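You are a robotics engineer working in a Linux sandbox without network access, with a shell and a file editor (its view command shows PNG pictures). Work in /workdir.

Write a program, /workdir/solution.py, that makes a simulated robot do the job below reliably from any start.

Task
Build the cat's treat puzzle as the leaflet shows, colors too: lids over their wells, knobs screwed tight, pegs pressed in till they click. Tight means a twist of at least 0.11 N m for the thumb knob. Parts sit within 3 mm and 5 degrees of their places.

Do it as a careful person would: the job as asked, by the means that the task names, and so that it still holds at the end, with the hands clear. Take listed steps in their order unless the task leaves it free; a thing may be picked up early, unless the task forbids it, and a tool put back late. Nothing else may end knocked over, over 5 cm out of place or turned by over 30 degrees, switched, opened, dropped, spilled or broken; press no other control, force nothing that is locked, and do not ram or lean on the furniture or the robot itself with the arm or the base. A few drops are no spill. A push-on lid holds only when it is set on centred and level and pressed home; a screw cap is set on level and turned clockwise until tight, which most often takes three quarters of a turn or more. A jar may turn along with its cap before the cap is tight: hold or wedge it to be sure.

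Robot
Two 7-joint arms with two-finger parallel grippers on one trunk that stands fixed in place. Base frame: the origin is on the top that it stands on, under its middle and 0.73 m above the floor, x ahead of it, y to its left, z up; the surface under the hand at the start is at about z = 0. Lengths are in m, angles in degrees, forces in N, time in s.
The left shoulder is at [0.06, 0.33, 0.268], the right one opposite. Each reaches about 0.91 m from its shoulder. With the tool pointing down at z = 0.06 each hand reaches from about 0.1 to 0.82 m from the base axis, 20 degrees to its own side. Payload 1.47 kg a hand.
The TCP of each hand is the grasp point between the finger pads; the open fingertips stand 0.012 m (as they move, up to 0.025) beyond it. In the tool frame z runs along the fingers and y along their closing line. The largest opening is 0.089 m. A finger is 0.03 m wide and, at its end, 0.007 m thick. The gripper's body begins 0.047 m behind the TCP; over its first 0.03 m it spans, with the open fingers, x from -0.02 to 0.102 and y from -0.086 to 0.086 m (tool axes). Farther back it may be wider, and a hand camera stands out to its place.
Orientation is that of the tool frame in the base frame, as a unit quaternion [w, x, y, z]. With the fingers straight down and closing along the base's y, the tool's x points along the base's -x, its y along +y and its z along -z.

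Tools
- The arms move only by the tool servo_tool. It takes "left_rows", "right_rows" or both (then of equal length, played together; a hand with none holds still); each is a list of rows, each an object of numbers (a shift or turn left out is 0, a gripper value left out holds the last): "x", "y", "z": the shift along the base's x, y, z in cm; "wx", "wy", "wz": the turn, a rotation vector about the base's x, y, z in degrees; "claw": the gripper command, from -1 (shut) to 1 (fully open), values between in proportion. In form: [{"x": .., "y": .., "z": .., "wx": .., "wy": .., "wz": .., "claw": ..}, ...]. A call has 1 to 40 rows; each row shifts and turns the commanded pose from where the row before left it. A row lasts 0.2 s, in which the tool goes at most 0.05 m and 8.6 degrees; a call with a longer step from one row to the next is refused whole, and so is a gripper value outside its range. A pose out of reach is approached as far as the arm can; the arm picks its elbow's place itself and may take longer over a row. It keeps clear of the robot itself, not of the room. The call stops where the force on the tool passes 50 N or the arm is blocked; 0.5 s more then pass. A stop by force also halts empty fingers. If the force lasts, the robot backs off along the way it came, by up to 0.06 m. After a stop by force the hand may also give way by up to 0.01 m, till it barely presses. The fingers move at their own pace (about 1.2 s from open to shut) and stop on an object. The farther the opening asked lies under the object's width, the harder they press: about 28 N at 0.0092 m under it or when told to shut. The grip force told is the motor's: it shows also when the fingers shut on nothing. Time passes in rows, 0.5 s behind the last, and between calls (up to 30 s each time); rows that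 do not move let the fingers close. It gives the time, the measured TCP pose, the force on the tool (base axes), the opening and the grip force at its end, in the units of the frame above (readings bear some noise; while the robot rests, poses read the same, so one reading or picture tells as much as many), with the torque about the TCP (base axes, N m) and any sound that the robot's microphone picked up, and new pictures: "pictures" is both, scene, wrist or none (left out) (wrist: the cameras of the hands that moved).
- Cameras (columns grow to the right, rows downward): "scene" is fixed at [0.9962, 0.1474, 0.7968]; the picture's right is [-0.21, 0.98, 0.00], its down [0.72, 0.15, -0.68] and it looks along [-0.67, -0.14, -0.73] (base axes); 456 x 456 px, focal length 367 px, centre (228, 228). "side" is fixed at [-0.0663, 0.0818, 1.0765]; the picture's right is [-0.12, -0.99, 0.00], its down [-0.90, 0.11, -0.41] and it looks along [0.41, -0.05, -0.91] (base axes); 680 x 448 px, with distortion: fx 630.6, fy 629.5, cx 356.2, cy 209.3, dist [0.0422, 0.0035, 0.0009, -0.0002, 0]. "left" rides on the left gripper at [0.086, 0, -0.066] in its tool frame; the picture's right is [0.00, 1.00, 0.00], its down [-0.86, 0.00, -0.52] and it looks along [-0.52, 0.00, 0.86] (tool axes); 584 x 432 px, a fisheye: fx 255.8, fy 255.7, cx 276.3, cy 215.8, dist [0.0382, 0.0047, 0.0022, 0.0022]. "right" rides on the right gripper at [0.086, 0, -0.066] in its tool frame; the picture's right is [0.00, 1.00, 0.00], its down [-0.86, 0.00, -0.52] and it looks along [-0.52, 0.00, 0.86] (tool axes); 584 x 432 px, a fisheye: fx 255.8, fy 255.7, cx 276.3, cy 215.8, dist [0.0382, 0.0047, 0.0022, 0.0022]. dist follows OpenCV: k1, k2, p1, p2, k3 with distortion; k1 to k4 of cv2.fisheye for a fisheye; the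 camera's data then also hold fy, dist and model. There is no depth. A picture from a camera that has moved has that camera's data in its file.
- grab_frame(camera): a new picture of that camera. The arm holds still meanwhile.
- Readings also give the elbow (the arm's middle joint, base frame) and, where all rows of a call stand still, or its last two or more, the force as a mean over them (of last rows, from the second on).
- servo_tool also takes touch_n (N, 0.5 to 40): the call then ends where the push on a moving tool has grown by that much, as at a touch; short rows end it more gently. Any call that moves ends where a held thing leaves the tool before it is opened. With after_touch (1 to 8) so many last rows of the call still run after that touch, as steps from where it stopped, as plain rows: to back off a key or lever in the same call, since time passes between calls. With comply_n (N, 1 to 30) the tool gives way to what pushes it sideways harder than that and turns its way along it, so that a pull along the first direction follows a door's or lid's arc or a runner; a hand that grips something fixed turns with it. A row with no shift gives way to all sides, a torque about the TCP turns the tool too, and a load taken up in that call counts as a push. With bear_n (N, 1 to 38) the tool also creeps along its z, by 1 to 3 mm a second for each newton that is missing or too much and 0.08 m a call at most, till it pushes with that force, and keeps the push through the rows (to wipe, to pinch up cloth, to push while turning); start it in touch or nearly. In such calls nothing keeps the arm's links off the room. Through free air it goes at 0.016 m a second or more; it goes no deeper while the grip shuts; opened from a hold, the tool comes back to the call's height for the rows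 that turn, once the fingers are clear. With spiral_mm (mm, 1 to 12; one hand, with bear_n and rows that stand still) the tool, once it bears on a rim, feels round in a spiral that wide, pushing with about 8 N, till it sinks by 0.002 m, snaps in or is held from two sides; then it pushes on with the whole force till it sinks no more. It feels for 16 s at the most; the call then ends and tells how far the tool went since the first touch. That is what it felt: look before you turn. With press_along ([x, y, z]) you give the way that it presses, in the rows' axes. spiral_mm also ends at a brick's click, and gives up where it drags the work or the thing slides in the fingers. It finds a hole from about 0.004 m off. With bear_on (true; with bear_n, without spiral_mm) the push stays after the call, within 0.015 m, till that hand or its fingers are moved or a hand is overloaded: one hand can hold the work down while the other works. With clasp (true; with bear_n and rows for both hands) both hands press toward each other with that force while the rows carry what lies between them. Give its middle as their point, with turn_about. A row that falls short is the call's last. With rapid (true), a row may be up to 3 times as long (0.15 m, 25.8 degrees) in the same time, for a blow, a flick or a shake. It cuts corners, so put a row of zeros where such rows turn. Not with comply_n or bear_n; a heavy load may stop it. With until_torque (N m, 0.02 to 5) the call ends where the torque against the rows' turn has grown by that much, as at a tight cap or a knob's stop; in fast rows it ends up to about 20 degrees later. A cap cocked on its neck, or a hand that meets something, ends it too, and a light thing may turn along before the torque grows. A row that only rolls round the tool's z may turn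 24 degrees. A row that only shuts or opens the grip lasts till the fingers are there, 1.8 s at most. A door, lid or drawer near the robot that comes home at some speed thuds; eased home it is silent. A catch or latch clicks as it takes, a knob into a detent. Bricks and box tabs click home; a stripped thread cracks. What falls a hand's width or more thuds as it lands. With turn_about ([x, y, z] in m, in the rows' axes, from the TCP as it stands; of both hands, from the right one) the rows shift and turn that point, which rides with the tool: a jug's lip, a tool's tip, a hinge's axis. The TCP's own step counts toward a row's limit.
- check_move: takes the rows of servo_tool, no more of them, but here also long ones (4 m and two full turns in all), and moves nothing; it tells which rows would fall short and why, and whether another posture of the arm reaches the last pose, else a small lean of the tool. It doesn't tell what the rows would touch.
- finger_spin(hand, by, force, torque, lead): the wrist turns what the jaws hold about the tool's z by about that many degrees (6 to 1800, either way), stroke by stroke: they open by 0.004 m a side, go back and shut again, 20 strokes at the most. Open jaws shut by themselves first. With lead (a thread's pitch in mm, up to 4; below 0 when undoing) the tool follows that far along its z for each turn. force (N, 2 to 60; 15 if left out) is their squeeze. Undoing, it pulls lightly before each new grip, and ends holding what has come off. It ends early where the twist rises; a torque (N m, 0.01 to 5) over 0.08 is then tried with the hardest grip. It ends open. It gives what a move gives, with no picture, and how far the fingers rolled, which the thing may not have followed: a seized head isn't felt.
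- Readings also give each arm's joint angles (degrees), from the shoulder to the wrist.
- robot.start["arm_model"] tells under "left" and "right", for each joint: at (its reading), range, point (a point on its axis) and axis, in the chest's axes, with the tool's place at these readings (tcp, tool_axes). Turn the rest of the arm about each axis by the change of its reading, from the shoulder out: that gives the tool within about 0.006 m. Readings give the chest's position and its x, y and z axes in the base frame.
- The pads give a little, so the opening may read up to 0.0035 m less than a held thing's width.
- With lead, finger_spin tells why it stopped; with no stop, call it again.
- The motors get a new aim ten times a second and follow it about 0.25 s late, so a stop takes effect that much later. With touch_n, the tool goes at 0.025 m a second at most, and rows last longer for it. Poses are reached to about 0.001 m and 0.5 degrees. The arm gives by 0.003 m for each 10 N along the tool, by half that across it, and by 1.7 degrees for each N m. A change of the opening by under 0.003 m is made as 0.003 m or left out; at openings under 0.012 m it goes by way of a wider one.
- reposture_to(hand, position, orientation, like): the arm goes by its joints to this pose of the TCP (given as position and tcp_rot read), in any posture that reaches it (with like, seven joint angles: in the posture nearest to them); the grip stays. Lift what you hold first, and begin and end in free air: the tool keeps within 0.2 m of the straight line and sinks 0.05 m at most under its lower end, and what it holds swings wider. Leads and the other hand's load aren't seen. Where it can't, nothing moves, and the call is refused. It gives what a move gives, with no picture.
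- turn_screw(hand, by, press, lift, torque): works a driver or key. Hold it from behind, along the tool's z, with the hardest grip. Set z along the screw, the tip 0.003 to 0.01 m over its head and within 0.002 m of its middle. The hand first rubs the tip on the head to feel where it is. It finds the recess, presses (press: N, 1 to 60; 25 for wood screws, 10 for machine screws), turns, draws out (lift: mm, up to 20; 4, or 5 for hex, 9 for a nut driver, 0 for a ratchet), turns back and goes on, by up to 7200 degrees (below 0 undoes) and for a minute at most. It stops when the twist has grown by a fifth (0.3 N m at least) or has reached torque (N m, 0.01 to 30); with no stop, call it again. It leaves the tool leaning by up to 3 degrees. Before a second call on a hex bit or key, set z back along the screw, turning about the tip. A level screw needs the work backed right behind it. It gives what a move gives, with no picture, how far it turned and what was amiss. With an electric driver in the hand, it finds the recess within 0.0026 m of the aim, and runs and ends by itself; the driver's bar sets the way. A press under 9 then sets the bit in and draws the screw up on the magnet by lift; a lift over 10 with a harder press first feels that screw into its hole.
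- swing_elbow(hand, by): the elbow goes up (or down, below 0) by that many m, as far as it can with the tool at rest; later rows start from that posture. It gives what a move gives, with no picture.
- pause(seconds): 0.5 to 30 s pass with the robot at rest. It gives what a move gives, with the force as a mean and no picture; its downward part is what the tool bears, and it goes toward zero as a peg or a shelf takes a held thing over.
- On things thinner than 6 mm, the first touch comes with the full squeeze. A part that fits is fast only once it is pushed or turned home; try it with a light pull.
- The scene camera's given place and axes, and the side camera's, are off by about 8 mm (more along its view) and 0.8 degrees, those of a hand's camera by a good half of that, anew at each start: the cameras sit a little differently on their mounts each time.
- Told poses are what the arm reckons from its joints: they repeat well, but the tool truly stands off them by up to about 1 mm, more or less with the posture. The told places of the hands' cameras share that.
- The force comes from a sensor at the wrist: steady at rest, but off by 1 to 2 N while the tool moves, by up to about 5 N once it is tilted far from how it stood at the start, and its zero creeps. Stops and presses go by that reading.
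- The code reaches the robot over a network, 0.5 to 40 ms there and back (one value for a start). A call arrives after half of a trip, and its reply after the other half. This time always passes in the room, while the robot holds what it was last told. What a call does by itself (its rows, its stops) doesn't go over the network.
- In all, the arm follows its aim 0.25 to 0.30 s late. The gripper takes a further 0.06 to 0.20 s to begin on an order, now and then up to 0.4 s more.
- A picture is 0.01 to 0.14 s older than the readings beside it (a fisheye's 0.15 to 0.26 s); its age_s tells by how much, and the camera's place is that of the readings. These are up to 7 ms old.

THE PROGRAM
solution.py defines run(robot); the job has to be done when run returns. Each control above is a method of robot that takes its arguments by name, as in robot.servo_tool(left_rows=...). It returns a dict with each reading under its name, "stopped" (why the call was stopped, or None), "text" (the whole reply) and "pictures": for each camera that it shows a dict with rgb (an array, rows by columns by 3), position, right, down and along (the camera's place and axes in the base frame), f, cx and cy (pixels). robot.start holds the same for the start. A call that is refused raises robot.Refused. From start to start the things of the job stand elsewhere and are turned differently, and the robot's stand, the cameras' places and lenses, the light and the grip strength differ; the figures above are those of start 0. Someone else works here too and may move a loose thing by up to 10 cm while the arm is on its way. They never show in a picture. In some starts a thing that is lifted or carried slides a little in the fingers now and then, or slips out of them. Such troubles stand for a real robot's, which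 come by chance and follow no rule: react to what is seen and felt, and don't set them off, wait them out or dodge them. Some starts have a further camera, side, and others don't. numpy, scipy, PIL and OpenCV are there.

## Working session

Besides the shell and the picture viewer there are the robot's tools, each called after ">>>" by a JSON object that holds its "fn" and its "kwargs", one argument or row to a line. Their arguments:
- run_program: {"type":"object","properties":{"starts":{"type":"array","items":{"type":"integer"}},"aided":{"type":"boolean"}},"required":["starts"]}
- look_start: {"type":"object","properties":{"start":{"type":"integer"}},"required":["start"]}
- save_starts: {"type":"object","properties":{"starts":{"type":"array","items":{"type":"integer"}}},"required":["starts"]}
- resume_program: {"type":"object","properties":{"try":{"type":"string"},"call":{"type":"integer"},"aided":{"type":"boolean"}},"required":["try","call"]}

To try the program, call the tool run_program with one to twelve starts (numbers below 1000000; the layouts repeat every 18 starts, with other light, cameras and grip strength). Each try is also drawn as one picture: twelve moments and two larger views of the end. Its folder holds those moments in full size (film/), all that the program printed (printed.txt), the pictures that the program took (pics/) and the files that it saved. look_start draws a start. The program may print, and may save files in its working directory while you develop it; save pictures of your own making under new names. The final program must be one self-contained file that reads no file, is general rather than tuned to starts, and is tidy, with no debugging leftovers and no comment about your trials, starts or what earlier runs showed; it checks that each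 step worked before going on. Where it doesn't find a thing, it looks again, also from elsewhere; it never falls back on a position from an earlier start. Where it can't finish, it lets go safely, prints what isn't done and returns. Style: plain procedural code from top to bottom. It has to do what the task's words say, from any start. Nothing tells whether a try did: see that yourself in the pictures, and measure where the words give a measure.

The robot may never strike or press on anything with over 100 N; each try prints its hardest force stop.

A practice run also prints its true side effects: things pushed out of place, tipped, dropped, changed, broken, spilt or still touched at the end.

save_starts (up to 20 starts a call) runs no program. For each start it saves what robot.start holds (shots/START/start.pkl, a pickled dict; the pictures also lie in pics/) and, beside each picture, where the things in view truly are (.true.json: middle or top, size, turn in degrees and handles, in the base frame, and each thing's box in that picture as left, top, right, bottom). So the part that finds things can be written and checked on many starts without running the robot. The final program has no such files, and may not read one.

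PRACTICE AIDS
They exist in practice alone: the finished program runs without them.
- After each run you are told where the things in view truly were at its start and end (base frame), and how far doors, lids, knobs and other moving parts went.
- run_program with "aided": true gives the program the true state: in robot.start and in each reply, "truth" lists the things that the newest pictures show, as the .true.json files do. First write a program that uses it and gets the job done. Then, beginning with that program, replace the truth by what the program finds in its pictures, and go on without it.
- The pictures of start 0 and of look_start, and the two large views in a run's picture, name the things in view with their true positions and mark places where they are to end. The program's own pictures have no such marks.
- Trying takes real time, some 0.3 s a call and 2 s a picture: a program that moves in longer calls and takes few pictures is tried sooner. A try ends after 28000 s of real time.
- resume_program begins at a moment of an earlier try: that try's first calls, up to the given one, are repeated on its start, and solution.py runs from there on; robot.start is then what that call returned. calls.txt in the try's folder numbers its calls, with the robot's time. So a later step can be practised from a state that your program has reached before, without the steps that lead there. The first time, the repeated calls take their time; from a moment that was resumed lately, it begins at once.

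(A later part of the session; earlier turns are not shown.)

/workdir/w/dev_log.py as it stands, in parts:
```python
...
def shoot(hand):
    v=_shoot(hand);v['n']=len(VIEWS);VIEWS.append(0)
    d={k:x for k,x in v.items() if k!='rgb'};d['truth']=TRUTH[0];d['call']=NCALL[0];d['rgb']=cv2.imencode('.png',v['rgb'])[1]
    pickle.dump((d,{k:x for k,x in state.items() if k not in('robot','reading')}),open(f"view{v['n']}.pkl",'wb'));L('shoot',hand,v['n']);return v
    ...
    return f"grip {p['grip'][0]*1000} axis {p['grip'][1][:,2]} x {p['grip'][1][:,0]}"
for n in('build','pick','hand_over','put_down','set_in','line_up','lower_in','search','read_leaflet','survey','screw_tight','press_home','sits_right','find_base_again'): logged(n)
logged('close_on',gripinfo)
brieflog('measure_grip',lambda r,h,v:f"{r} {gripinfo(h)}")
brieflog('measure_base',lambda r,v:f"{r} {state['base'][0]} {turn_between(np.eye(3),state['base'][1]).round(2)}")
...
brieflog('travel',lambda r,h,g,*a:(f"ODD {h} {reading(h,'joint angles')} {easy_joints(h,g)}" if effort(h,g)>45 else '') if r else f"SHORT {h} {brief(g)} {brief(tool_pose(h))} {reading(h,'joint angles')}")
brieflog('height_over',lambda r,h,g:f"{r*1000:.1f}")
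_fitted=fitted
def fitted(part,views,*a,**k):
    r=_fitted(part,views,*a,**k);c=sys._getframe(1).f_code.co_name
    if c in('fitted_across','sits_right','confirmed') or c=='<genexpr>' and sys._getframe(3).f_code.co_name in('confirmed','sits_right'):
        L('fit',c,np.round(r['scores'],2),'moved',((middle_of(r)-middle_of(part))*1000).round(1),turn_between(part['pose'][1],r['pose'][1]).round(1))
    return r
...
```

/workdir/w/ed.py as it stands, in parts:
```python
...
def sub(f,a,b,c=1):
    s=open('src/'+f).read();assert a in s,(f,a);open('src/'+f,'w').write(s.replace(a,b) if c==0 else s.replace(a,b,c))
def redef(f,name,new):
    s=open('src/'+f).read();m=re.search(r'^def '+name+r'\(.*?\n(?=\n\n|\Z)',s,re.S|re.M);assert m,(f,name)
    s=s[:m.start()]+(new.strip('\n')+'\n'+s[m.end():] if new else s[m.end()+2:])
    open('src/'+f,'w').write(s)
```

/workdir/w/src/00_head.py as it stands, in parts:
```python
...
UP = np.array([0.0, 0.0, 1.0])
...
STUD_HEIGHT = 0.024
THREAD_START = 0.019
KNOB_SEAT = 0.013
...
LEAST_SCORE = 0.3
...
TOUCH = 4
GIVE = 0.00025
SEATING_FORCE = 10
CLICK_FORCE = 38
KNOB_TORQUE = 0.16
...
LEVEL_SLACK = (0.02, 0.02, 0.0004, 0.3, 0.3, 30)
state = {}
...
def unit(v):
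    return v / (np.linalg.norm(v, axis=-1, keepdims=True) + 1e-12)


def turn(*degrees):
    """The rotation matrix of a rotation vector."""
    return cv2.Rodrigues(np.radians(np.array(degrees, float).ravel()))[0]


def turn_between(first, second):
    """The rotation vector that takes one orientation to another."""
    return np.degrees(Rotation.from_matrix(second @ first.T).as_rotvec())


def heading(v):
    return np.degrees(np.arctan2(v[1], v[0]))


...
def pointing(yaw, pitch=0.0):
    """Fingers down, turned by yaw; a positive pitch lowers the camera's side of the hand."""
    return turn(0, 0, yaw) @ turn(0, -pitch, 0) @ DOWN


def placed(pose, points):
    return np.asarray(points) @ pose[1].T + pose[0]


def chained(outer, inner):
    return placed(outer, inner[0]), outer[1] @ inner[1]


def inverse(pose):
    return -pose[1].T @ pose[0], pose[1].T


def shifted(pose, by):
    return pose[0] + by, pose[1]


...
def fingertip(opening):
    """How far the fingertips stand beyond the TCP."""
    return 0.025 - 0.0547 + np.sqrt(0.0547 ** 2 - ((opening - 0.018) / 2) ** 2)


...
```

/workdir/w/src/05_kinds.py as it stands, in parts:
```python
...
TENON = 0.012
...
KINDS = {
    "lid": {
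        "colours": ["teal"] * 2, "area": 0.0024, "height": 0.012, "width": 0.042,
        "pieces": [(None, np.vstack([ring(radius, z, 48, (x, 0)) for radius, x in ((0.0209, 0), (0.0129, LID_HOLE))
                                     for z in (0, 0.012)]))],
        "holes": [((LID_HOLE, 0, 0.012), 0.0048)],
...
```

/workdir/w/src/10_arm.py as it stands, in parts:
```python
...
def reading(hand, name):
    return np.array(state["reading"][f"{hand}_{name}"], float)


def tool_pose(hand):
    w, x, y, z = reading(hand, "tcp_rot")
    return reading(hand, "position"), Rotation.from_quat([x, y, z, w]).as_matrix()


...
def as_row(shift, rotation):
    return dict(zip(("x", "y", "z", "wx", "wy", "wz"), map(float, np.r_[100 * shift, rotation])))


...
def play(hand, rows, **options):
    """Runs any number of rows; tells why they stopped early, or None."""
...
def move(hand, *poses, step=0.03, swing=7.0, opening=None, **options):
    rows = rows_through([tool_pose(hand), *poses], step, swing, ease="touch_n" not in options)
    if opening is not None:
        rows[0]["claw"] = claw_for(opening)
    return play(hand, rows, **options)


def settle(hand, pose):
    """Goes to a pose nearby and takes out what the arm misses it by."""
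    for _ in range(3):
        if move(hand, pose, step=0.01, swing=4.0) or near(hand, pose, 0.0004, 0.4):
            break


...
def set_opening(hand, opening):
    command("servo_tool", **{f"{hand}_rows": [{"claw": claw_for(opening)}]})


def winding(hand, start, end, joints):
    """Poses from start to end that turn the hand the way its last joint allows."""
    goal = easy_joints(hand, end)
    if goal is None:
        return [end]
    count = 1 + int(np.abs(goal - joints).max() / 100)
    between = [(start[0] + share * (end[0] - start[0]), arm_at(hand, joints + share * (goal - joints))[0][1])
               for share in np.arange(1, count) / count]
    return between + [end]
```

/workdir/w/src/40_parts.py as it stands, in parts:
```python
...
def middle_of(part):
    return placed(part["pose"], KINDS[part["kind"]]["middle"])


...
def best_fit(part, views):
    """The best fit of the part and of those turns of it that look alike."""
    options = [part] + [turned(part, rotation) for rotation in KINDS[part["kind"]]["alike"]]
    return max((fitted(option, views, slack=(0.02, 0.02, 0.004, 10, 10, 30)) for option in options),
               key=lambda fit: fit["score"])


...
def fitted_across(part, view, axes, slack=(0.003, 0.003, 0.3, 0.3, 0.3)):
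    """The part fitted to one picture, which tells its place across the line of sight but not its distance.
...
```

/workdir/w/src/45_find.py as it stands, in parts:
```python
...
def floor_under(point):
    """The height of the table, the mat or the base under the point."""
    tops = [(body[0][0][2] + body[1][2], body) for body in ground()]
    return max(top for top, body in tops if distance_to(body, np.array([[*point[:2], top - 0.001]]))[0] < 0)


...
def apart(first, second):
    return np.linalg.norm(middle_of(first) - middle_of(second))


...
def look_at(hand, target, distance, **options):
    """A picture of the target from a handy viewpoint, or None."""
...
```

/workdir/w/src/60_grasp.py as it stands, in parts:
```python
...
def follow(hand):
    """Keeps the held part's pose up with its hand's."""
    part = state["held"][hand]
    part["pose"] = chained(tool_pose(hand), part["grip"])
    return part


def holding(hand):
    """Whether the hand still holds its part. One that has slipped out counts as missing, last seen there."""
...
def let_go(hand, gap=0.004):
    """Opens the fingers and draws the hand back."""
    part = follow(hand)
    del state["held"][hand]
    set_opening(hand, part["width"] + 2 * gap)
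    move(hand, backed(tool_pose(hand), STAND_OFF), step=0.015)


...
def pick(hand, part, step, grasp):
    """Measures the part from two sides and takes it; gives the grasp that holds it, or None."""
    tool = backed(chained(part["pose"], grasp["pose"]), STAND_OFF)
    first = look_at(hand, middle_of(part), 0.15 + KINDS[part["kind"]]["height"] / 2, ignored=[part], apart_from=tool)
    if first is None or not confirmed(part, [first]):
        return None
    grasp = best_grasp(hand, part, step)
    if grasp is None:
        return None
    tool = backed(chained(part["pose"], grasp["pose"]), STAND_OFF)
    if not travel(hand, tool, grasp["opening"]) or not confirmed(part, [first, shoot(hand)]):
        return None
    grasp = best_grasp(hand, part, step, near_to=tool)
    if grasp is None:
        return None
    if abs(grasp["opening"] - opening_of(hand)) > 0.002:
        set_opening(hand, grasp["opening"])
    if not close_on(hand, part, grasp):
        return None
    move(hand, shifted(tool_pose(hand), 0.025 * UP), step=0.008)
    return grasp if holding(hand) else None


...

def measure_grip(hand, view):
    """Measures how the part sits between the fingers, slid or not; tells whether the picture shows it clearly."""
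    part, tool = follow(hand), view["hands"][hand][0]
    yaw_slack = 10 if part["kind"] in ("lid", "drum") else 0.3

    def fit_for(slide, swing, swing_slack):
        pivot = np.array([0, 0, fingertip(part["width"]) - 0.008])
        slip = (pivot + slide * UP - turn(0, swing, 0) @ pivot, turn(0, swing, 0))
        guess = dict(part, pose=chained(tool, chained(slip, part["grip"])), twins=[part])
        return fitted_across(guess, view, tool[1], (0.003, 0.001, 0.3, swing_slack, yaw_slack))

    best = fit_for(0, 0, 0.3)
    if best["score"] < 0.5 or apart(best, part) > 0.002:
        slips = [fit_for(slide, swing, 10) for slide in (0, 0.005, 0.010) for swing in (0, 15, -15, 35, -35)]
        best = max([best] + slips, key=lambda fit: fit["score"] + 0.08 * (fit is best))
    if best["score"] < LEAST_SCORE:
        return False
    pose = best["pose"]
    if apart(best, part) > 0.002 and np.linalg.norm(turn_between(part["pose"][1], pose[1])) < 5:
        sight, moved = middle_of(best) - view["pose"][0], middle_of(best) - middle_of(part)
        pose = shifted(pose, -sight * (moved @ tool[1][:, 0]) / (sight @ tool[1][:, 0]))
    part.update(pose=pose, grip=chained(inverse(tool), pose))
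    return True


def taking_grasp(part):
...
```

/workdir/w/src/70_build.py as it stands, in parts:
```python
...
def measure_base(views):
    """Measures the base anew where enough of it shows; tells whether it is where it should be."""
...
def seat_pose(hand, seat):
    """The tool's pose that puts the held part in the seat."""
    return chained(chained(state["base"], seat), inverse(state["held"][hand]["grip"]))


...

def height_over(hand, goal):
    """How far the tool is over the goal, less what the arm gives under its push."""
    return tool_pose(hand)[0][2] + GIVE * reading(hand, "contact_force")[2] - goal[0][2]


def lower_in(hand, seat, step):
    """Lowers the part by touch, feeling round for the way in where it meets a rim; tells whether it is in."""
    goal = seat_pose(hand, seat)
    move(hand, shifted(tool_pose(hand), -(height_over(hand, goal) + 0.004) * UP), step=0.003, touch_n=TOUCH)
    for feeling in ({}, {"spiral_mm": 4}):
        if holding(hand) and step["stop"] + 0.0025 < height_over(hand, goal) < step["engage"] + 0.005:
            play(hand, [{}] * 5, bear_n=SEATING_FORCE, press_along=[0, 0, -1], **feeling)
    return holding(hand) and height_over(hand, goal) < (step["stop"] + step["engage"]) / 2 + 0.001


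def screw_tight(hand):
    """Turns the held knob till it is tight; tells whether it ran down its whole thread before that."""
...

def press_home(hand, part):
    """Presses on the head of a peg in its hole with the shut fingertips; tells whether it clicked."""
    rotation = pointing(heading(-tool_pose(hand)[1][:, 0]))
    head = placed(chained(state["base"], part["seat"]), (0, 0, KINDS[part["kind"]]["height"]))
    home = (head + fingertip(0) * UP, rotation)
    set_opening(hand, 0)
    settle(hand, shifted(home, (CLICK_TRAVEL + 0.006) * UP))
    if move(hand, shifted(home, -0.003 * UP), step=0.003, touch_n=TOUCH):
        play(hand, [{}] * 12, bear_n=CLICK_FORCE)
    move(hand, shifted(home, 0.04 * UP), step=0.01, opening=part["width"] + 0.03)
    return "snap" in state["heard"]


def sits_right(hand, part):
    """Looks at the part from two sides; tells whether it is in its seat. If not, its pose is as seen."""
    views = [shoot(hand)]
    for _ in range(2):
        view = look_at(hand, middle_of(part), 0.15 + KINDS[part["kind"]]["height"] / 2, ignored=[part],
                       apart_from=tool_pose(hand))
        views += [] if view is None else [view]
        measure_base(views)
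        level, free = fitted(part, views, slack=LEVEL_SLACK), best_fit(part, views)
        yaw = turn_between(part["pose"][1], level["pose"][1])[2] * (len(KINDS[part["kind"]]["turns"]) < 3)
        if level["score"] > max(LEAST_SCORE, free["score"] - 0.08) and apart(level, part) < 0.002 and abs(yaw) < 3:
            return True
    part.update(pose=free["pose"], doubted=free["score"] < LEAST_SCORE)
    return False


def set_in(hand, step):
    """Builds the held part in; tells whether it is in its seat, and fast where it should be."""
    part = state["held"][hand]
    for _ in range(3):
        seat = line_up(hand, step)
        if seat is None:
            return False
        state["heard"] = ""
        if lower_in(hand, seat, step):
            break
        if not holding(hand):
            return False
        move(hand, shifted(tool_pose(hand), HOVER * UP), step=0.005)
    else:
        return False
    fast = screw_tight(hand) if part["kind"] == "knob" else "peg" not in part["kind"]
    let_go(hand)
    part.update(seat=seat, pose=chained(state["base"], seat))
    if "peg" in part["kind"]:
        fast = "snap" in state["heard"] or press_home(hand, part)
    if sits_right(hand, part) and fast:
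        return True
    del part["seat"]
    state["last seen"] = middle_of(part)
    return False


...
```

View /workdir/w/v.png

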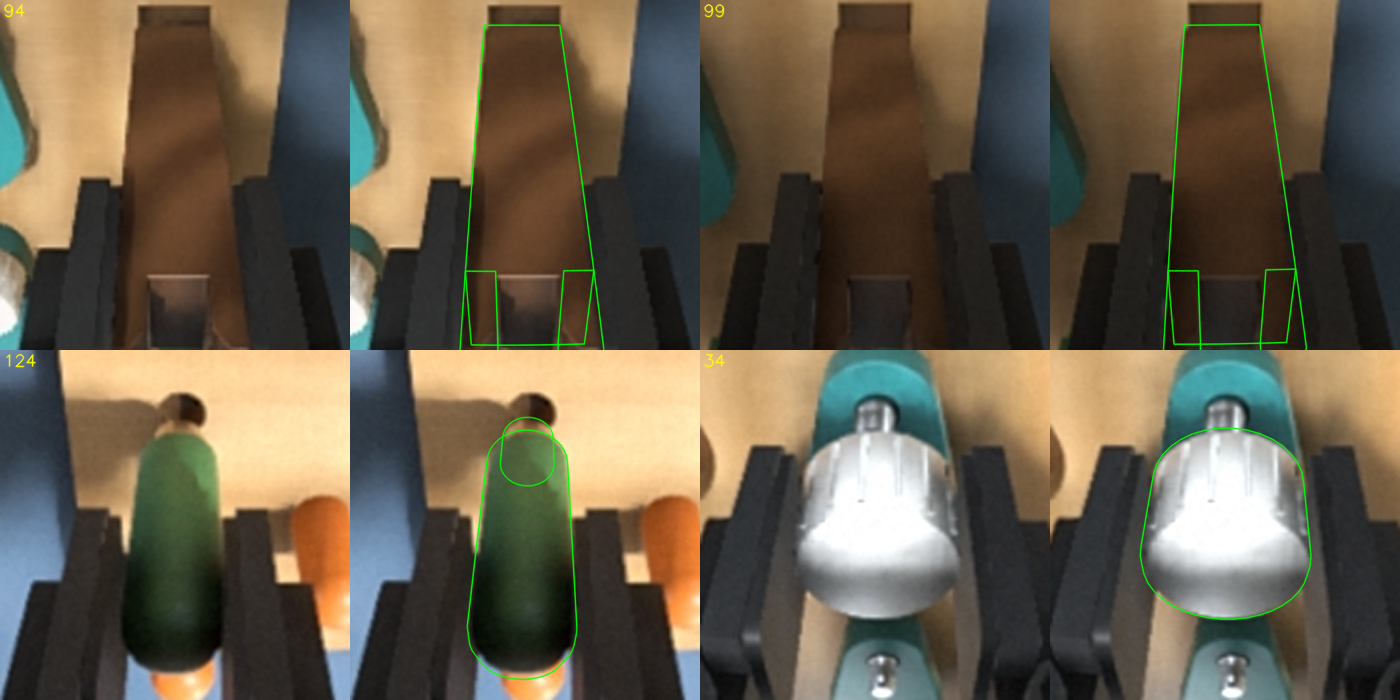

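```bash
cd /workdir/w; cat > e1.py <<'E'
from ed import *
sub('00_head.py','THREAD_START = 0.019','THREAD_START = 0.020')
sub('00_head.py','''GIVE = 0.00025
''','''ARM_GIVE = 0.00025
PUSH_STEP = 0.003
''')
sub('00_head.py','CLICK_FORCE = 38','CLICK_FORCE = 41')
sub('10_arm.py','''def winding(''','''def push(hand, force):
    """Presses straight down in steps, till the force is reached or something has clicked home, and eases off.

    Under such a load the arm gives way outward, so each step leans in, and takes out what is left of that.
    """
    start, rest = tool_pose(hand)[0], reading(hand, "contact_force")
    inward = unit((state["shoulder"][hand] - start) * [1, 1, 0])
    aim, load = start, np.zeros(3)
    while load[2] < (SEATING_FORCE if "snap" in state["heard"] else force) and start[2] - aim[2] < 0.05:
        step = (start - tool_pose(hand)[0] + ARM_GIVE * load) * [1, 1, 0] + PUSH_STEP * (0.4 * inward - UP)
        if play(hand, [as_row(step, np.zeros(3))]):
            return
        aim, load = aim + step, reading(hand, "contact_force") - rest
    play(hand, [as_row((tool_pose(hand)[0] - aim) / 3, np.zeros(3))] * 3)


def winding(''')
redef('60_grasp.py','measure_grip','''
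def measure_grip(hand, view):
    """Measures how the part sits between the fingers, slid or not; tells whether the picture shows it there."""
    part, tool = follow(hand), view["hands"][hand][0]
    yaw_slack = 10 if part["kind"] in ("lid", "drum") else 0.3

    def fit_for(slide, swing, swing_slack):
        pivot = np.array([0, 0, fingertip(part["width"]) - 0.008])
        slip = (pivot + slide * UP - turn(0, swing, 0) @ pivot, turn(0, swing, 0))
        guess = dict(part, pose=chained(tool, chained(slip, part["grip"])), twins=[part])
        return fitted_across(guess, view, tool[1], (0.003, 0.001, 0.3, swing_slack, yaw_slack))

    steady = fit_for(0, 0, 0.3)
    slips = [fit_for(slide, swing, 10) for slide in (0, 0.005, 0.010) for swing in (0, 15, -15, 35, -35)]
    best = max([steady] + slips, key=lambda fit: fit["score"] + 0.12 * (fit is steady))
    if best["score"] < LEAST_SCORE:
        return best["score"] > 0.6 * LEAST_SCORE
    pose, moved = best["pose"], middle_of(best) - middle_of(part)
    if np.linalg.norm(turn_between(part["pose"][1], pose[1])) < 5 or best is steady:
        sight = middle_of(best) - view["pose"][0]
        slide = moved - sight * (moved @ tool[1][:, 0]) / (sight @ tool[1][:, 0])
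        pose = shifted(pose, slide - moved if slide[2] < -0.002 else -moved / 2)
    part.update(pose=pose, grip=chained(inverse(tool), pose))
    return True
''')
sub('60_grasp.py','''    move(hand, shifted(tool_pose(hand), 0.025 * UP), step=0.008)
''','''    on_base = floor_under(middle_of(part)) > state["base"][0][2] - 0.005
    if move(hand, shifted(tool_pose(hand), 0.025 * UP), step=0.008, **({"touch_n": TOUCH} if on_base else {})):
        if holding(hand):
            let_go(hand)
''')
redef('70_build.py','height_over','''
def height_over(hand, goal):
    return tool_pose(hand)[0][2] - goal[0][2]
''')
redef('70_build.py','lower_in','''
def lower_in(hand, seat, step):
    """Lowers the part by touch, feeling round for the way in where it meets a rim; tells whether it is in."""
    goal, halfway = seat_pose(hand, seat), (step["stop"] + step["engage"]) / 2
    move(hand, shifted(tool_pose(hand), -(height_over(hand, goal) + 0.004) * UP), step=0.003, touch_n=TOUCH)
    if holding(hand) and height_over(hand, goal) > step["stop"] + 0.0015:
        push(hand, SEATING_FORCE)
    if holding(hand) and halfway < height_over(hand, goal) < step["engage"] + 0.01:
        play(hand, [{}] * 5, bear_n=SEATING_FORCE, press_along=[0, 0, -1], spiral_mm=4)
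    return holding(hand) and height_over(hand, goal) < halfway + 0.001
''')
redef('70_build.py','press_home','''
def press_home(hand, part):
    """Presses on the head of a peg in its hole with the shut fingertips; tells whether it has clicked."""
    rotation = pointing(heading(-tool_pose(hand)[1][:, 0]))
    for _ in range(3):
        if "snap" in state["heard"]:
            break
        home = (placed(part["pose"], (0, 0, KINDS[part["kind"]]["height"])) + fingertip(0) * UP, rotation)
        set_opening(hand, 0)
        settle(hand, shifted(home, (TENON + 0.002) * UP))
        if move(hand, home, step=0.003, touch_n=TOUCH):
            push(hand, CLICK_FORCE)
        move(hand, shifted(home, 0.04 * UP), step=0.01)
        set_opening(hand, part["width"] + 0.03)
        measure_base([shoot(hand)])
    return "snap" in state["heard"]
''')
redef('70_build.py','sits_right','''
def sits_right(hand, part):
    """Looks at the part from two sides; tells whether it is in its seat. If not, its pose is as seen."""
    views = [shoot(hand)]
    for _ in range(2):
        view = look_at(hand, middle_of(part), 0.15 + KINDS[part["kind"]]["height"] / 2, ignored=[part],
                       apart_from=tool_pose(hand))
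        views += [] if view is None else [view]
        measure_base(views)
        level, free = fitted(part, views, slack=LEVEL_SLACK), best_fit(part, views)
        yaw = turn_between(part["pose"][1], level["pose"][1])[2] * (len(KINDS[part["kind"]]["turns"]) < 3)
        if level["score"] > max(0.8 * LEAST_SCORE, free["score"] - 0.12) and apart(level, part) < 0.003 and abs(yaw) < 4:
            return True
    part.update(pose=free["pose"], doubted=free["score"] < LEAST_SCORE)
    return False
''')
sub('70_build.py','''    if "peg" in part["kind"]:
        fast = "snap" in state["heard"] or press_home(hand, part)
    if sits_right(hand, part) and fast:
        return True
''','''    if "peg" in part["kind"] and press_home(hand, part) or sits_right(hand, part) and fast:
        return True
''')
E
python3 e1.py; sed -i "s/^brieflog('height_over.*/brieflog('height_over',lambda r,h,g:f'{r*1000:.1f}')\nlogged('push')\n_play=play\ndef play(h,rows,**o):\n    r=_play(h,rows,**o)\n    if sys._getframe(1).f_code.co_name=='push': L('p',tool_pose(h)[0],reading(h,'contact_force'))\n    return r/" dev_log.py; ./mk.sh dev_log.py
```

```text
(no output)
```

>>> {"fn": "run_program", "kwargs": {
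  "starts": [1,2,3,4,5,6,7,8,9,10,11,12],
  "aided": true
}}

```text
start 1: the program ran to its end; ended at 1421 s after 643 calls; force stops 1, the hardest at 50 N; side effects: none; picture: runs/013_start1/film.png
truly, at the start (base frame, m): treat cup middle [0.142, 0.159, 0.028], turned 174.0 degrees; treat cup middle [0.198, 0.327, 0.028], turned 10.0 degrees; treat cup middle [0.171, 0.082, 0.028], turned -59.0 degrees; swivel lid middle [0.325, -0.229, 0.015], turned -90.0 degrees; swivel lid middle [0.366, -0.413, 0.013], turned -96.0 degrees; forked post middle [0.425, 0.3, 0.059], turned -90.0 degrees; forked post middle [0.425, 0.23, 0.059], turned -90.0 degrees; tipping drum middle [0.346, 0.368, 0.045], turned -21.0 degrees; tall peg middle [0.405, -0.177, 0.018], turned 117.0 degrees; short peg middle [0.55, -0.325, 0.009], turned -155.0 degrees; short peg middle [0.283, -0.304, 0.018], turned 155.0 degrees; tall peg middle [0.371, -0.33, 0.018], turned 124.0 degrees; thumb knob middle [0.263, -0.24, 0.019], turned -49.0 degrees; thumb knob middle [0.22, -0.394, 0.019], turned 23.0 degrees; puzzle base middle [0.315, 0.0, 0.033], turned -90.0 degrees; treat puzzle leaflet middle [0.607, 0.0, 0.133], turned -90.0 degrees
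truly, at the end (base frame, m): treat cup middle [0.253, 0.1, 0.039], turned 179.0 degrees; treat cup middle [0.253, 0.02, 0.039], turned 28.0 degrees; treat cup middle [0.253, -0.06, 0.039], turned -55.0 degrees; swivel lid middle [0.317, 0.098, 0.04], turned -90.0 degrees; swivel lid middle [0.317, 0.001, 0.04], turned -90.0 degrees; forked post middle [0.382, 0.033, 0.07], turned -90.0 degrees; forked post middle [0.382, 0.113, 0.07], turned -90.0 degrees; tipping drum middle [0.383, 0.072, 0.096], turned -90.0 degrees; tall peg middle [0.32, -0.12, 0.056], turned -75.0 degrees; short peg middle [0.355, -0.08, 0.047], turned -84.0 degrees; short peg middle [0.387, -0.12, 0.047], turned -78.0 degrees; tall peg middle [0.386, -0.039, 0.056], turned -119.0 degrees; thumb knob middle [0.316, 0.122, 0.057], turned 50.0 degrees; thumb knob middle [0.317, 0.025, 0.057], turned 51.0 degrees; address label middle [0.19, 0.51, 0.077], turned -90.0 degrees; label feeder middle [0.216, 0.51, 0.04], turned -90.0 degrees

start 2: the program ran to its end; ended at 1451 s after 679 calls; force stops 0; side effects: none; picture: runs/013_start2/film.png
truly, at the start (base frame, m): treat cup middle [0.227, 0.038, 0.028], turned 95.0 degrees; treat cup middle [0.29, 0.334, 0.028], turned -114.0 degrees; treat cup middle [0.218, 0.162, 0.028], turned -143.0 degrees; swivel lid middle [0.5, -0.358, 0.012], turned 172.0 degrees; swivel lid middle [0.374, -0.351, 0.015], turned 136.0 degrees; forked post middle [0.475, 0.35, 0.059], turned -90.0 degrees; forked post middle [0.475, 0.28, 0.059], turned -90.0 degrees; tipping drum middle [0.439, 0.426, 0.045], turned 179.0 degrees; tall peg middle [0.495, -0.003, 0.018], turned 155.0 degrees; short peg middle [0.517, -0.221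, 0.018], turned 133.0 degrees; short peg middle [0.36, -0.278, 0.018], turned 142.0 degrees; tall peg middle [0.526, -0.283, 0.018], turned -178.0 degrees; thumb knob middle [0.195, -0.035, 0.019], turned 93.0 degrees; thumb knob middle [0.237, -0.294, 0.019], turned -18.0 degrees; puzzle base middle [0.365, 0.05, 0.033], turned -90.0 degrees; blue project board middle [0.36, 0.05, 0.013], turned -90.0 degrees
truly, at the end (base frame, m): treat cup middle [0.303, 0.15, 0.039], turned 68.0 degrees; treat cup middle [0.303, 0.069, 0.039], turned -108.0 degrees; treat cup middle [0.304, -0.01, 0.039], turned 175.0 degrees; swivel lid middle [0.368, 0.051, 0.04], turned -90.0 degrees; swivel lid middle [0.367, 0.148, 0.04], turned -90.0 degrees; forked post middle [0.433, 0.163, 0.07], turned -90.0 degrees; forked post middle [0.433, 0.083, 0.07], turned -90.0 degrees; tipping drum middle [0.434, 0.121, 0.096], turned 90.0 degrees; tall peg middle [0.37, -0.07, 0.056], turned 160.0 degrees; short peg middle [0.405, -0.03, 0.047], turned -167.0 degrees; short peg middle [0.437, -0.07, 0.047], turned 36.0 degrees; tall peg middle [0.437, 0.01, 0.056], turned -51.0 degrees; thumb knob middle [0.367, 0.172, 0.057], turned 25.0 degrees; thumb knob middle [0.367, 0.075, 0.057], turned 18.0 degrees; red shorts middle [0.303, -0.529, 0.034], its own corners (two of the hem, then the upper outer ends) [[0.258, -0.519, 0.001], [0.267, -0.648, 0.001], [0.371, -0.648, 0.005], [0.397, -0.499, 0.002]], the middle of its top edge [0.324, -0.605, 0.001], 18% lying open; address label middle [0.24, 0.56, 0.077], turned -90.0 degrees

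start 3: the simulator could not run this start; take another

start 4: the program ran to its end; ended at 1809 s after 903 calls; force stops 0; side effects: none; picture: runs/013_start4/film.png
truly, at the start (base frame, m): treat cup middle [0.218, 0.125, 0.028], turned -99.0 degrees; treat cup middle [0.203, 0.364, 0.028], turned -168.0 degrees; treat cup middle [0.297, 0.293, 0.028], turned 47.0 degrees; swivel lid middle [0.538, -0.354, 0.014], turned -132.0 degrees; swivel lid middle [0.395, -0.268, 0.015], turned -54.0 degrees; forked post middle [0.475, 0.35, 0.059], turned -90.0 degrees; forked post middle [0.475, 0.28, 0.059], turned -90.0 degrees; tipping drum middle [0.332, 0.377, 0.045], turned -173.0 degrees; tall peg middle [0.522, -0.047, 0.018], turned 171.0 degrees; short peg middle [0.528, -0.244, 0.018], turned 165.0 degrees; short peg middle [0.434, -0.341, 0.018], turned -30.0 degrees; tall peg middle [0.528, -0.205, 0.018], turned -71.0 degrees; thumb knob middle [0.194, -0.233, 0.019], turned 176.0 degrees; thumb knob middle [0.241, -0.322, 0.019], turned 135.0 degrees; puzzle base middle [0.365, 0.05, 0.033], turned -90.0 degrees; blue project board middle [0.36, 0.05, 0.013], turned -90.0 degrees
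truly, at the end (base frame, m): treat cup middle [0.305, 0.15, 0.039], turned -71.0 degrees; treat cup middle [0.304, 0.07, 0.039], turned -127.0 degrees; treat cup middle [0.304, -0.01, 0.039], turned -21.0 degrees; swivel lid middle [0.367, 0.05, 0.04], turned -91.0 degrees; swivel lid middle [0.368, 0.147, 0.04], turned -90.0 degrees; forked post middle [0.434, 0.081, 0.07], turned -90.0 degrees; forked post middle [0.434, 0.161, 0.07], turned -90.0 degrees; tipping drum middle [0.434, 0.119, 0.096], turned 90.0 degrees; tall peg middle [0.438, 0.009, 0.056], turned -98.0 degrees; short peg middle [0.437, -0.071, 0.047], turned -110.0 degrees; short peg middle [0.405, -0.031, 0.047], turned -105.0 degrees; tall peg middle [0.37, -0.071, 0.056], turned 111.0 degrees; thumb knob middle [0.368, 0.074, 0.057], turned 62.0 degrees; thumb knob middle [0.368, 0.171, 0.057], turned -158.0 degrees; red shorts middle [0.303, -0.529, 0.034], its own corners (two of the hem, then the upper outer ends) [[0.258, -0.519, 0.001], [0.267, -0.648, 0.001], [0.371, -0.648, 0.005], [0.397, -0.499, 0.002]], the middle of its top edge [0.324, -0.605, 0.001], 18% lying open; address label middle [0.24, 0.56, 0.077], turned -90.0 degrees

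start 5: the program ran to its end; ended at 1361 s after 616 calls; force stops 0; side effects: none; picture: runs/013_start5/film.png
truly, at the start (base frame, m): treat cup middle [0.195, 0.359, 0.028], turned -48.0 degrees; treat cup middle [0.293, 0.302, 0.028], turned 165.0 degrees; treat cup middle [0.204, 0.153, 0.028], turned -144.0 degrees; swivel lid middle [0.375, -0.179, 0.015], turned -90.0 degrees; swivel lid middle [0.432, -0.288, 0.015], turned 82.0 degrees; forked post middle [0.475, 0.35, 0.059], turned -90.0 degrees; forked post middle [0.475, 0.28, 0.059], turned -90.0 degrees; tipping drum middle [0.368, 0.413, 0.045], turned -127.0 degrees; tall peg middle [0.524, -0.147, 0.018], turned 166.0 degrees; short peg middle [0.374, -0.395, 0.009], turned 143.0 degrees; short peg middle [0.534, -0.288, 0.018], turned -177.0 degrees; tall peg middle [0.409, -0.366, 0.009], turned -105.0 degrees; thumb knob middle [0.218, -0.16, 0.019], turned 169.0 degrees; thumb knob middle [0.26, -0.332, 0.019], turned 80.0 degrees; puzzle base middle [0.365, 0.05, 0.033], turned -90.0 degrees; blue project board middle [0.36, 0.05, 0.013], turned -90.0 degrees
truly, at the end (base frame, m): treat cup middle [0.303, 0.149, 0.039], turned -111.0 degrees; treat cup middle [0.303, 0.07, 0.039], turned 107.0 degrees; treat cup middle [0.302, -0.01, 0.039], turned -110.0 degrees; swivel lid middle [0.367, 0.148, 0.04], turned -90.0 degrees; swivel lid middle [0.367, 0.05, 0.04], turned -91.0 degrees; forked post middle [0.433, 0.082, 0.07], turned -90.0 degrees; forked post middle [0.433, 0.162, 0.07], turned -90.0 degrees; tipping drum middle [0.433, 0.122, 0.096], turned -90.0 degrees; tall peg middle [0.436, 0.01, 0.056], turned -77.0 degrees; short peg middle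 [0.405, -0.03, 0.047], turned 138.0 degrees; short peg middle [0.437, -0.07, 0.047], turned -97.0 degrees; tall peg middle [0.37, -0.07, 0.056], turned -69.0 degrees; thumb knob middle [0.367, 0.172, 0.057], turned 146.0 degrees; thumb knob middle [0.367, 0.075, 0.057], turned 129.0 degrees; red shorts middle [0.303, -0.529, 0.034], its own corners (two of the hem, then the upper outer ends) [[0.258, -0.519, 0.001], [0.267, -0.648, 0.001], [0.371, -0.648, 0.005], [0.397, -0.499, 0.002]], the middle of its top edge [0.324, -0.605, 0.001], 18% lying open; address label middle [0.24, 0.56, 0.077], turned -90.0 degrees

start 6: the program ran to its end; ended at 1460 s after 683 calls; force stops 1, the hardest at 50 N; side effects: none; picture: runs/013_start6/film.png
truly, at the start (base frame, m): treat cup middle [0.218, 0.038, 0.028], turned 48.0 degrees; treat cup middle [0.197, 0.316, 0.028], turned 135.0 degrees; treat cup middle [0.285, 0.386, 0.028], turned 70.0 degrees; swivel lid middle [0.375, -0.179, 0.015], turned -90.0 degrees; swivel lid middle [0.34, -0.325, 0.015], turned -157.0 degrees; forked post middle [0.475, 0.35, 0.059], turned -90.0 degrees; forked post middle [0.475, 0.28, 0.059], turned -90.0 degrees; tipping drum middle [0.393, 0.32, 0.045], turned -90.0 degrees; tall peg middle [0.517, 0.028, 0.018], turned 128.0 degrees; short peg middle [0.441, -0.285, 0.018], turned 98.0 degrees; short peg middle [0.523, -0.304, 0.018], turned -179.0 degrees; tall peg middle [0.588, -0.348, 0.009], turned 174.0 degrees; thumb knob middle [0.232, -0.194, 0.019], turned -15.0 degrees; thumb knob middle [0.22, -0.292, 0.019], turned -88.0 degrees; puzzle base middle [0.365, 0.05, 0.033], turned -90.0 degrees; treat puzzle leaflet middle [0.657, 0.05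, 0.133], turned -90.0 degrees
truly, at the end (base frame, m): treat cup middle [0.303, 0.15, 0.039], turned 75.0 degrees; treat cup middle [0.302, 0.069, 0.039], turned -161.0 degrees; treat cup middle [0.303, -0.011, 0.039], turned -66.0 degrees; swivel lid middle [0.367, 0.147, 0.04], turned -90.0 degrees; swivel lid middle [0.367, 0.051, 0.04], turned -90.0 degrees; forked post middle [0.432, 0.082, 0.07], turned -90.0 degrees; forked post middle [0.433, 0.162, 0.07], turned -90.0 degrees; tipping drum middle [0.433, 0.122, 0.096], turned -90.0 degrees; tall peg middle [0.436, 0.01, 0.056], turned -81.0 degrees; short peg middle [0.405, -0.03, 0.047], turned -169.0 degrees; short peg middle [0.437, -0.07, 0.047], turned -114.0 degrees; tall peg middle [0.37, -0.07, 0.056], turned 55.0 degrees; thumb knob middle [0.366, 0.172, 0.057], turned 37.0 degrees; thumb knob middle [0.367, 0.075, 0.057], turned -22.0 degrees; red shorts middle [0.303, -0.529, 0.034], its own corners (two of the hem, then the upper outer ends) [[0.258, -0.519, 0.001], [0.267, -0.648, 0.001], [0.371, -0.648, 0.005], [0.397, -0.499, 0.002]], the middle of its top edge [0.324, -0.605, 0.001], 18% lying open; address label middle [0.24, 0.56, 0.077], turned -90.0 degrees

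start 7: the simulator could not run this start; take another

start 8: the program ran to its end; ended at 1824 s after 835 calls; force stops 0; side effects: none; picture: runs/013_start8/film.png
truly, at the start (base frame, m): treat cup middle [0.26, 0.246, 0.028], turned 83.0 degrees; treat cup middle [0.301, 0.316, 0.028], turned -11.0 degrees; treat cup middle [0.207, 0.416, 0.028], turned -112.0 degrees; swivel lid middle [0.552, -0.194, 0.014], turned -1.0 degrees; swivel lid middle [0.387, -0.289, 0.015], turned 161.0 degrees; forked post middle [0.475, 0.35, 0.059], turned -90.0 degrees; forked post middle [0.475, 0.28, 0.059], turned -90.0 degrees; tipping drum middle [0.386, 0.331, 0.045], turned -70.0 degrees; tall peg middle [0.415, -0.139, 0.018], turned 91.0 degrees; short peg middle [0.347, -0.368, 0.013], turned -132.0 degrees; short peg middle [0.435, -0.212, 0.018], turned 167.0 degrees; tall peg middle [0.555, -0.229, 0.015], turned 52.0 degrees; thumb knob middle [0.196, -0.055, 0.019], turned -68.0 degrees; thumb knob middle [0.306, -0.321, 0.019], turned -76.0 degrees; puzzle base middle [0.365, 0.05, 0.033], turned -90.0 degrees; blue project board middle [0.36, 0.05, 0.013], turned -90.0 degrees
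truly, at the end (base frame, m): treat cup middle [0.299, 0.146, 0.039], turned 58.0 degrees; treat cup middle [0.3, 0.066, 0.039], turned -45.0 degrees; treat cup middle [0.302, -0.015, 0.039], turned 135.0 degrees; swivel lid middle [0.365, 0.048, 0.04], turned -89.0 degrees; swivel lid middle [0.363, 0.145, 0.04], turned -89.0 degrees; forked post middle [0.429, 0.16, 0.07], turned -89.0 degrees; forked post middle [0.475, 0.28, 0.059], turned -92.0 degrees; tipping drum middle [0.51, 0.059, 0.045], turned -110.0 degrees; tall peg middle [0.435, 0.008, 0.056], turned 179.0 degrees; short peg middle [0.404, -0.033, 0.048], turned -133.0 degrees; short peg middle [0.437, -0.072, 0.047], turned -87.0 degrees; tall peg middle [0.585, -0.179, 0.009], turned 61.0 degrees; thumb knob middle [0.362, 0.168, 0.057], turned -129.0 degrees; thumb knob middle [0.364, 0.071, 0.057], turned -85.0 degrees; red shorts middle [0.304, -0.529, 0.034], its own corners (two of the hem, then the upper outer ends) [[0.258, -0.519, 0.001], [0.267, -0.648, 0.001], [0.371, -0.647, 0.005], [0.397, -0.499, 0.002]], the middle of its top edge [0.324, -0.605, 0.001], 18% lying open; address label middle [0.24, 0.56, 0.077], turned -90.0 degrees
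Not done: tall peg
Not done: post
Not done: drum

start 9: the simulator could not run this start; take another

start 10: the program ran to its end; ended at 1513 s after 722 calls; force stops 0; side effects: none; picture: runs/013_start10/film.png
truly, at the start (base frame, m): treat cup middle [0.189, 0.264, 0.028], turned 174.0 degrees; treat cup middle [0.236, 0.399, 0.028], turned -20.0 degrees; treat cup middle [0.15, 0.071, 0.028], turned -23.0 degrees; swivel lid middle [0.315, -0.242, 0.015], turned 162.0 degrees; swivel lid middle [0.357, -0.325, 0.015], turned 41.0 degrees; forked post middle [0.425, 0.3, 0.059], turned -90.0 degrees; forked post middle [0.425, 0.23, 0.059], turned -90.0 degrees; tipping drum middle [0.347, 0.301, 0.045], turned -90.0 degrees; tall peg middle [0.473, 0.078, 0.018], turned 47.0 degrees; short peg middle [0.521, -0.336, 0.009], turned 14.0 degrees; short peg middle [0.486, -0.253, 0.018], turned 129.0 degrees; tall peg middle [0.517, -0.464, 0.009], turned -72.0 degrees; thumb knob middle [0.179, -0.199, 0.019], turned -164.0 degrees; thumb knob middle [0.235, -0.335, 0.019], turned 149.0 degrees; puzzle base middle [0.315, 0.0, 0.033], turned -90.0 degrees; treat puzzle leaflet middle [0.607, 0.0, 0.133], turned -90.0 degrees
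truly, at the end (base frame, m): treat cup middle [0.253, 0.099, 0.039], turned -146.0 degrees; treat cup middle [0.252, 0.019, 0.039], turned 107.0 degrees; treat cup middle [0.253, -0.061, 0.039], turned -36.0 degrees; swivel lid middle [0.316, 0.098, 0.04], turned -91.0 degrees; swivel lid middle [0.317, 0.001, 0.04], turned -90.0 degrees; forked post middle [0.382, 0.032, 0.07], turned -90.0 degrees; forked post middle [0.382, 0.112, 0.07], turned -90.0 degrees; tipping drum middle [0.383, 0.072, 0.096], turned -90.0 degrees; tall peg middle [0.386, -0.04, 0.056], turned 155.0 degrees; short peg middle [0.354, -0.081, 0.047], turned -174.0 degrees; short peg middle [0.386, -0.121, 0.047], turned -141.0 degrees; tall peg middle [0.319, -0.12, 0.056], turned 173.0 degrees; thumb knob middle [0.316, 0.121, 0.057], turned -33.0 degrees; thumb knob middle [0.316, 0.024, 0.057], turned 136.0 degrees; address label middle [0.19, 0.51, 0.077], turned -90.0 degrees; label feeder middle [0.216, 0.51, 0.04], turned -90.0 degrees

start 11: the simulator could not run this start; take another

start 12: the program ran to its end; ended at 1356 s after 614 calls; force stops 0; side effects: none; picture: runs/013_start12/film.png
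truly, at the start (base frame, m): treat cup middle [0.187, 0.255, 0.028], turned 114.0 degrees; treat cup middle [0.311, 0.465, 0.025], turned 177.0 degrees; treat cup middle [0.211, 0.418, 0.028], turned -89.0 degrees; swivel lid middle [0.322, -0.221, 0.015], turned 102.0 degrees; swivel lid middle [0.358, -0.365, 0.012], turned 40.0 degrees; forked post middle [0.475, 0.35, 0.059], turned -90.0 degrees; forked post middle [0.475, 0.28, 0.059], turned -90.0 degrees; tipping drum middle [0.522, 0.432, 0.045], turned -84.0 degrees; tall peg middle [0.521, -0.142, 0.018], turned 155.0 degrees; short peg middle [0.386, -0.239, 0.018], turned 142.0 degrees; short peg middle [0.417, -0.182, 0.018], turned 88.0 degrees; tall peg middle [0.538, -0.274, 0.018], turned 171.0 degrees; thumb knob middle [0.251, -0.157, 0.019], turned -132.0 degrees; thumb knob middle [0.265, -0.298, 0.019], turned 47.0 degrees; puzzle base middle [0.365, 0.05, 0.033], turned -90.0 degrees; blue project board middle [0.36, 0.05, 0.013], turned -90.0 degrees
truly, at the end (base frame, m): treat cup middle [0.304, 0.15, 0.039], turned 157.0 degrees; treat cup middle [0.303, 0.07, 0.039], turned -176.0 degrees; treat cup middle [0.303, -0.01, 0.039], turned -152.0 degrees; swivel lid middle [0.367, 0.148, 0.04], turned -90.0 degrees; swivel lid middle [0.367, 0.051, 0.04], turned -90.0 degrees; forked post middle [0.433, 0.082, 0.07], turned -90.0 degrees; forked post middle [0.434, 0.162, 0.07], turned -90.0 degrees; tipping drum middle [0.434, 0.121, 0.096], turned -90.0 degrees; tall peg middle [0.37, -0.07, 0.056], turned -100.0 degrees; short peg middle [0.437, -0.07, 0.047], turned -154.0 degrees; short peg middle [0.405, -0.03, 0.047], turned -107.0 degrees; tall peg middle [0.437, 0.01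, 0.056], turned -85.0 degrees; thumb knob middle [0.367, 0.172, 0.057], turned -113.0 degrees; thumb knob middle [0.367, 0.075, 0.057], turned 21.0 degrees; red shorts middle [0.303, -0.529, 0.033], its own corners (two of the hem, then the upper outer ends) [[0.258, -0.519, 0.001], [0.267, -0.648, 0.001], [0.371, -0.648, 0.005], [0.397, -0.499, 0.002]], the middle of its top edge [0.324, -0.605, 0.001], 18% lying open; address label middle [0.24, 0.56, 0.077], turned -90.0 degrees
```

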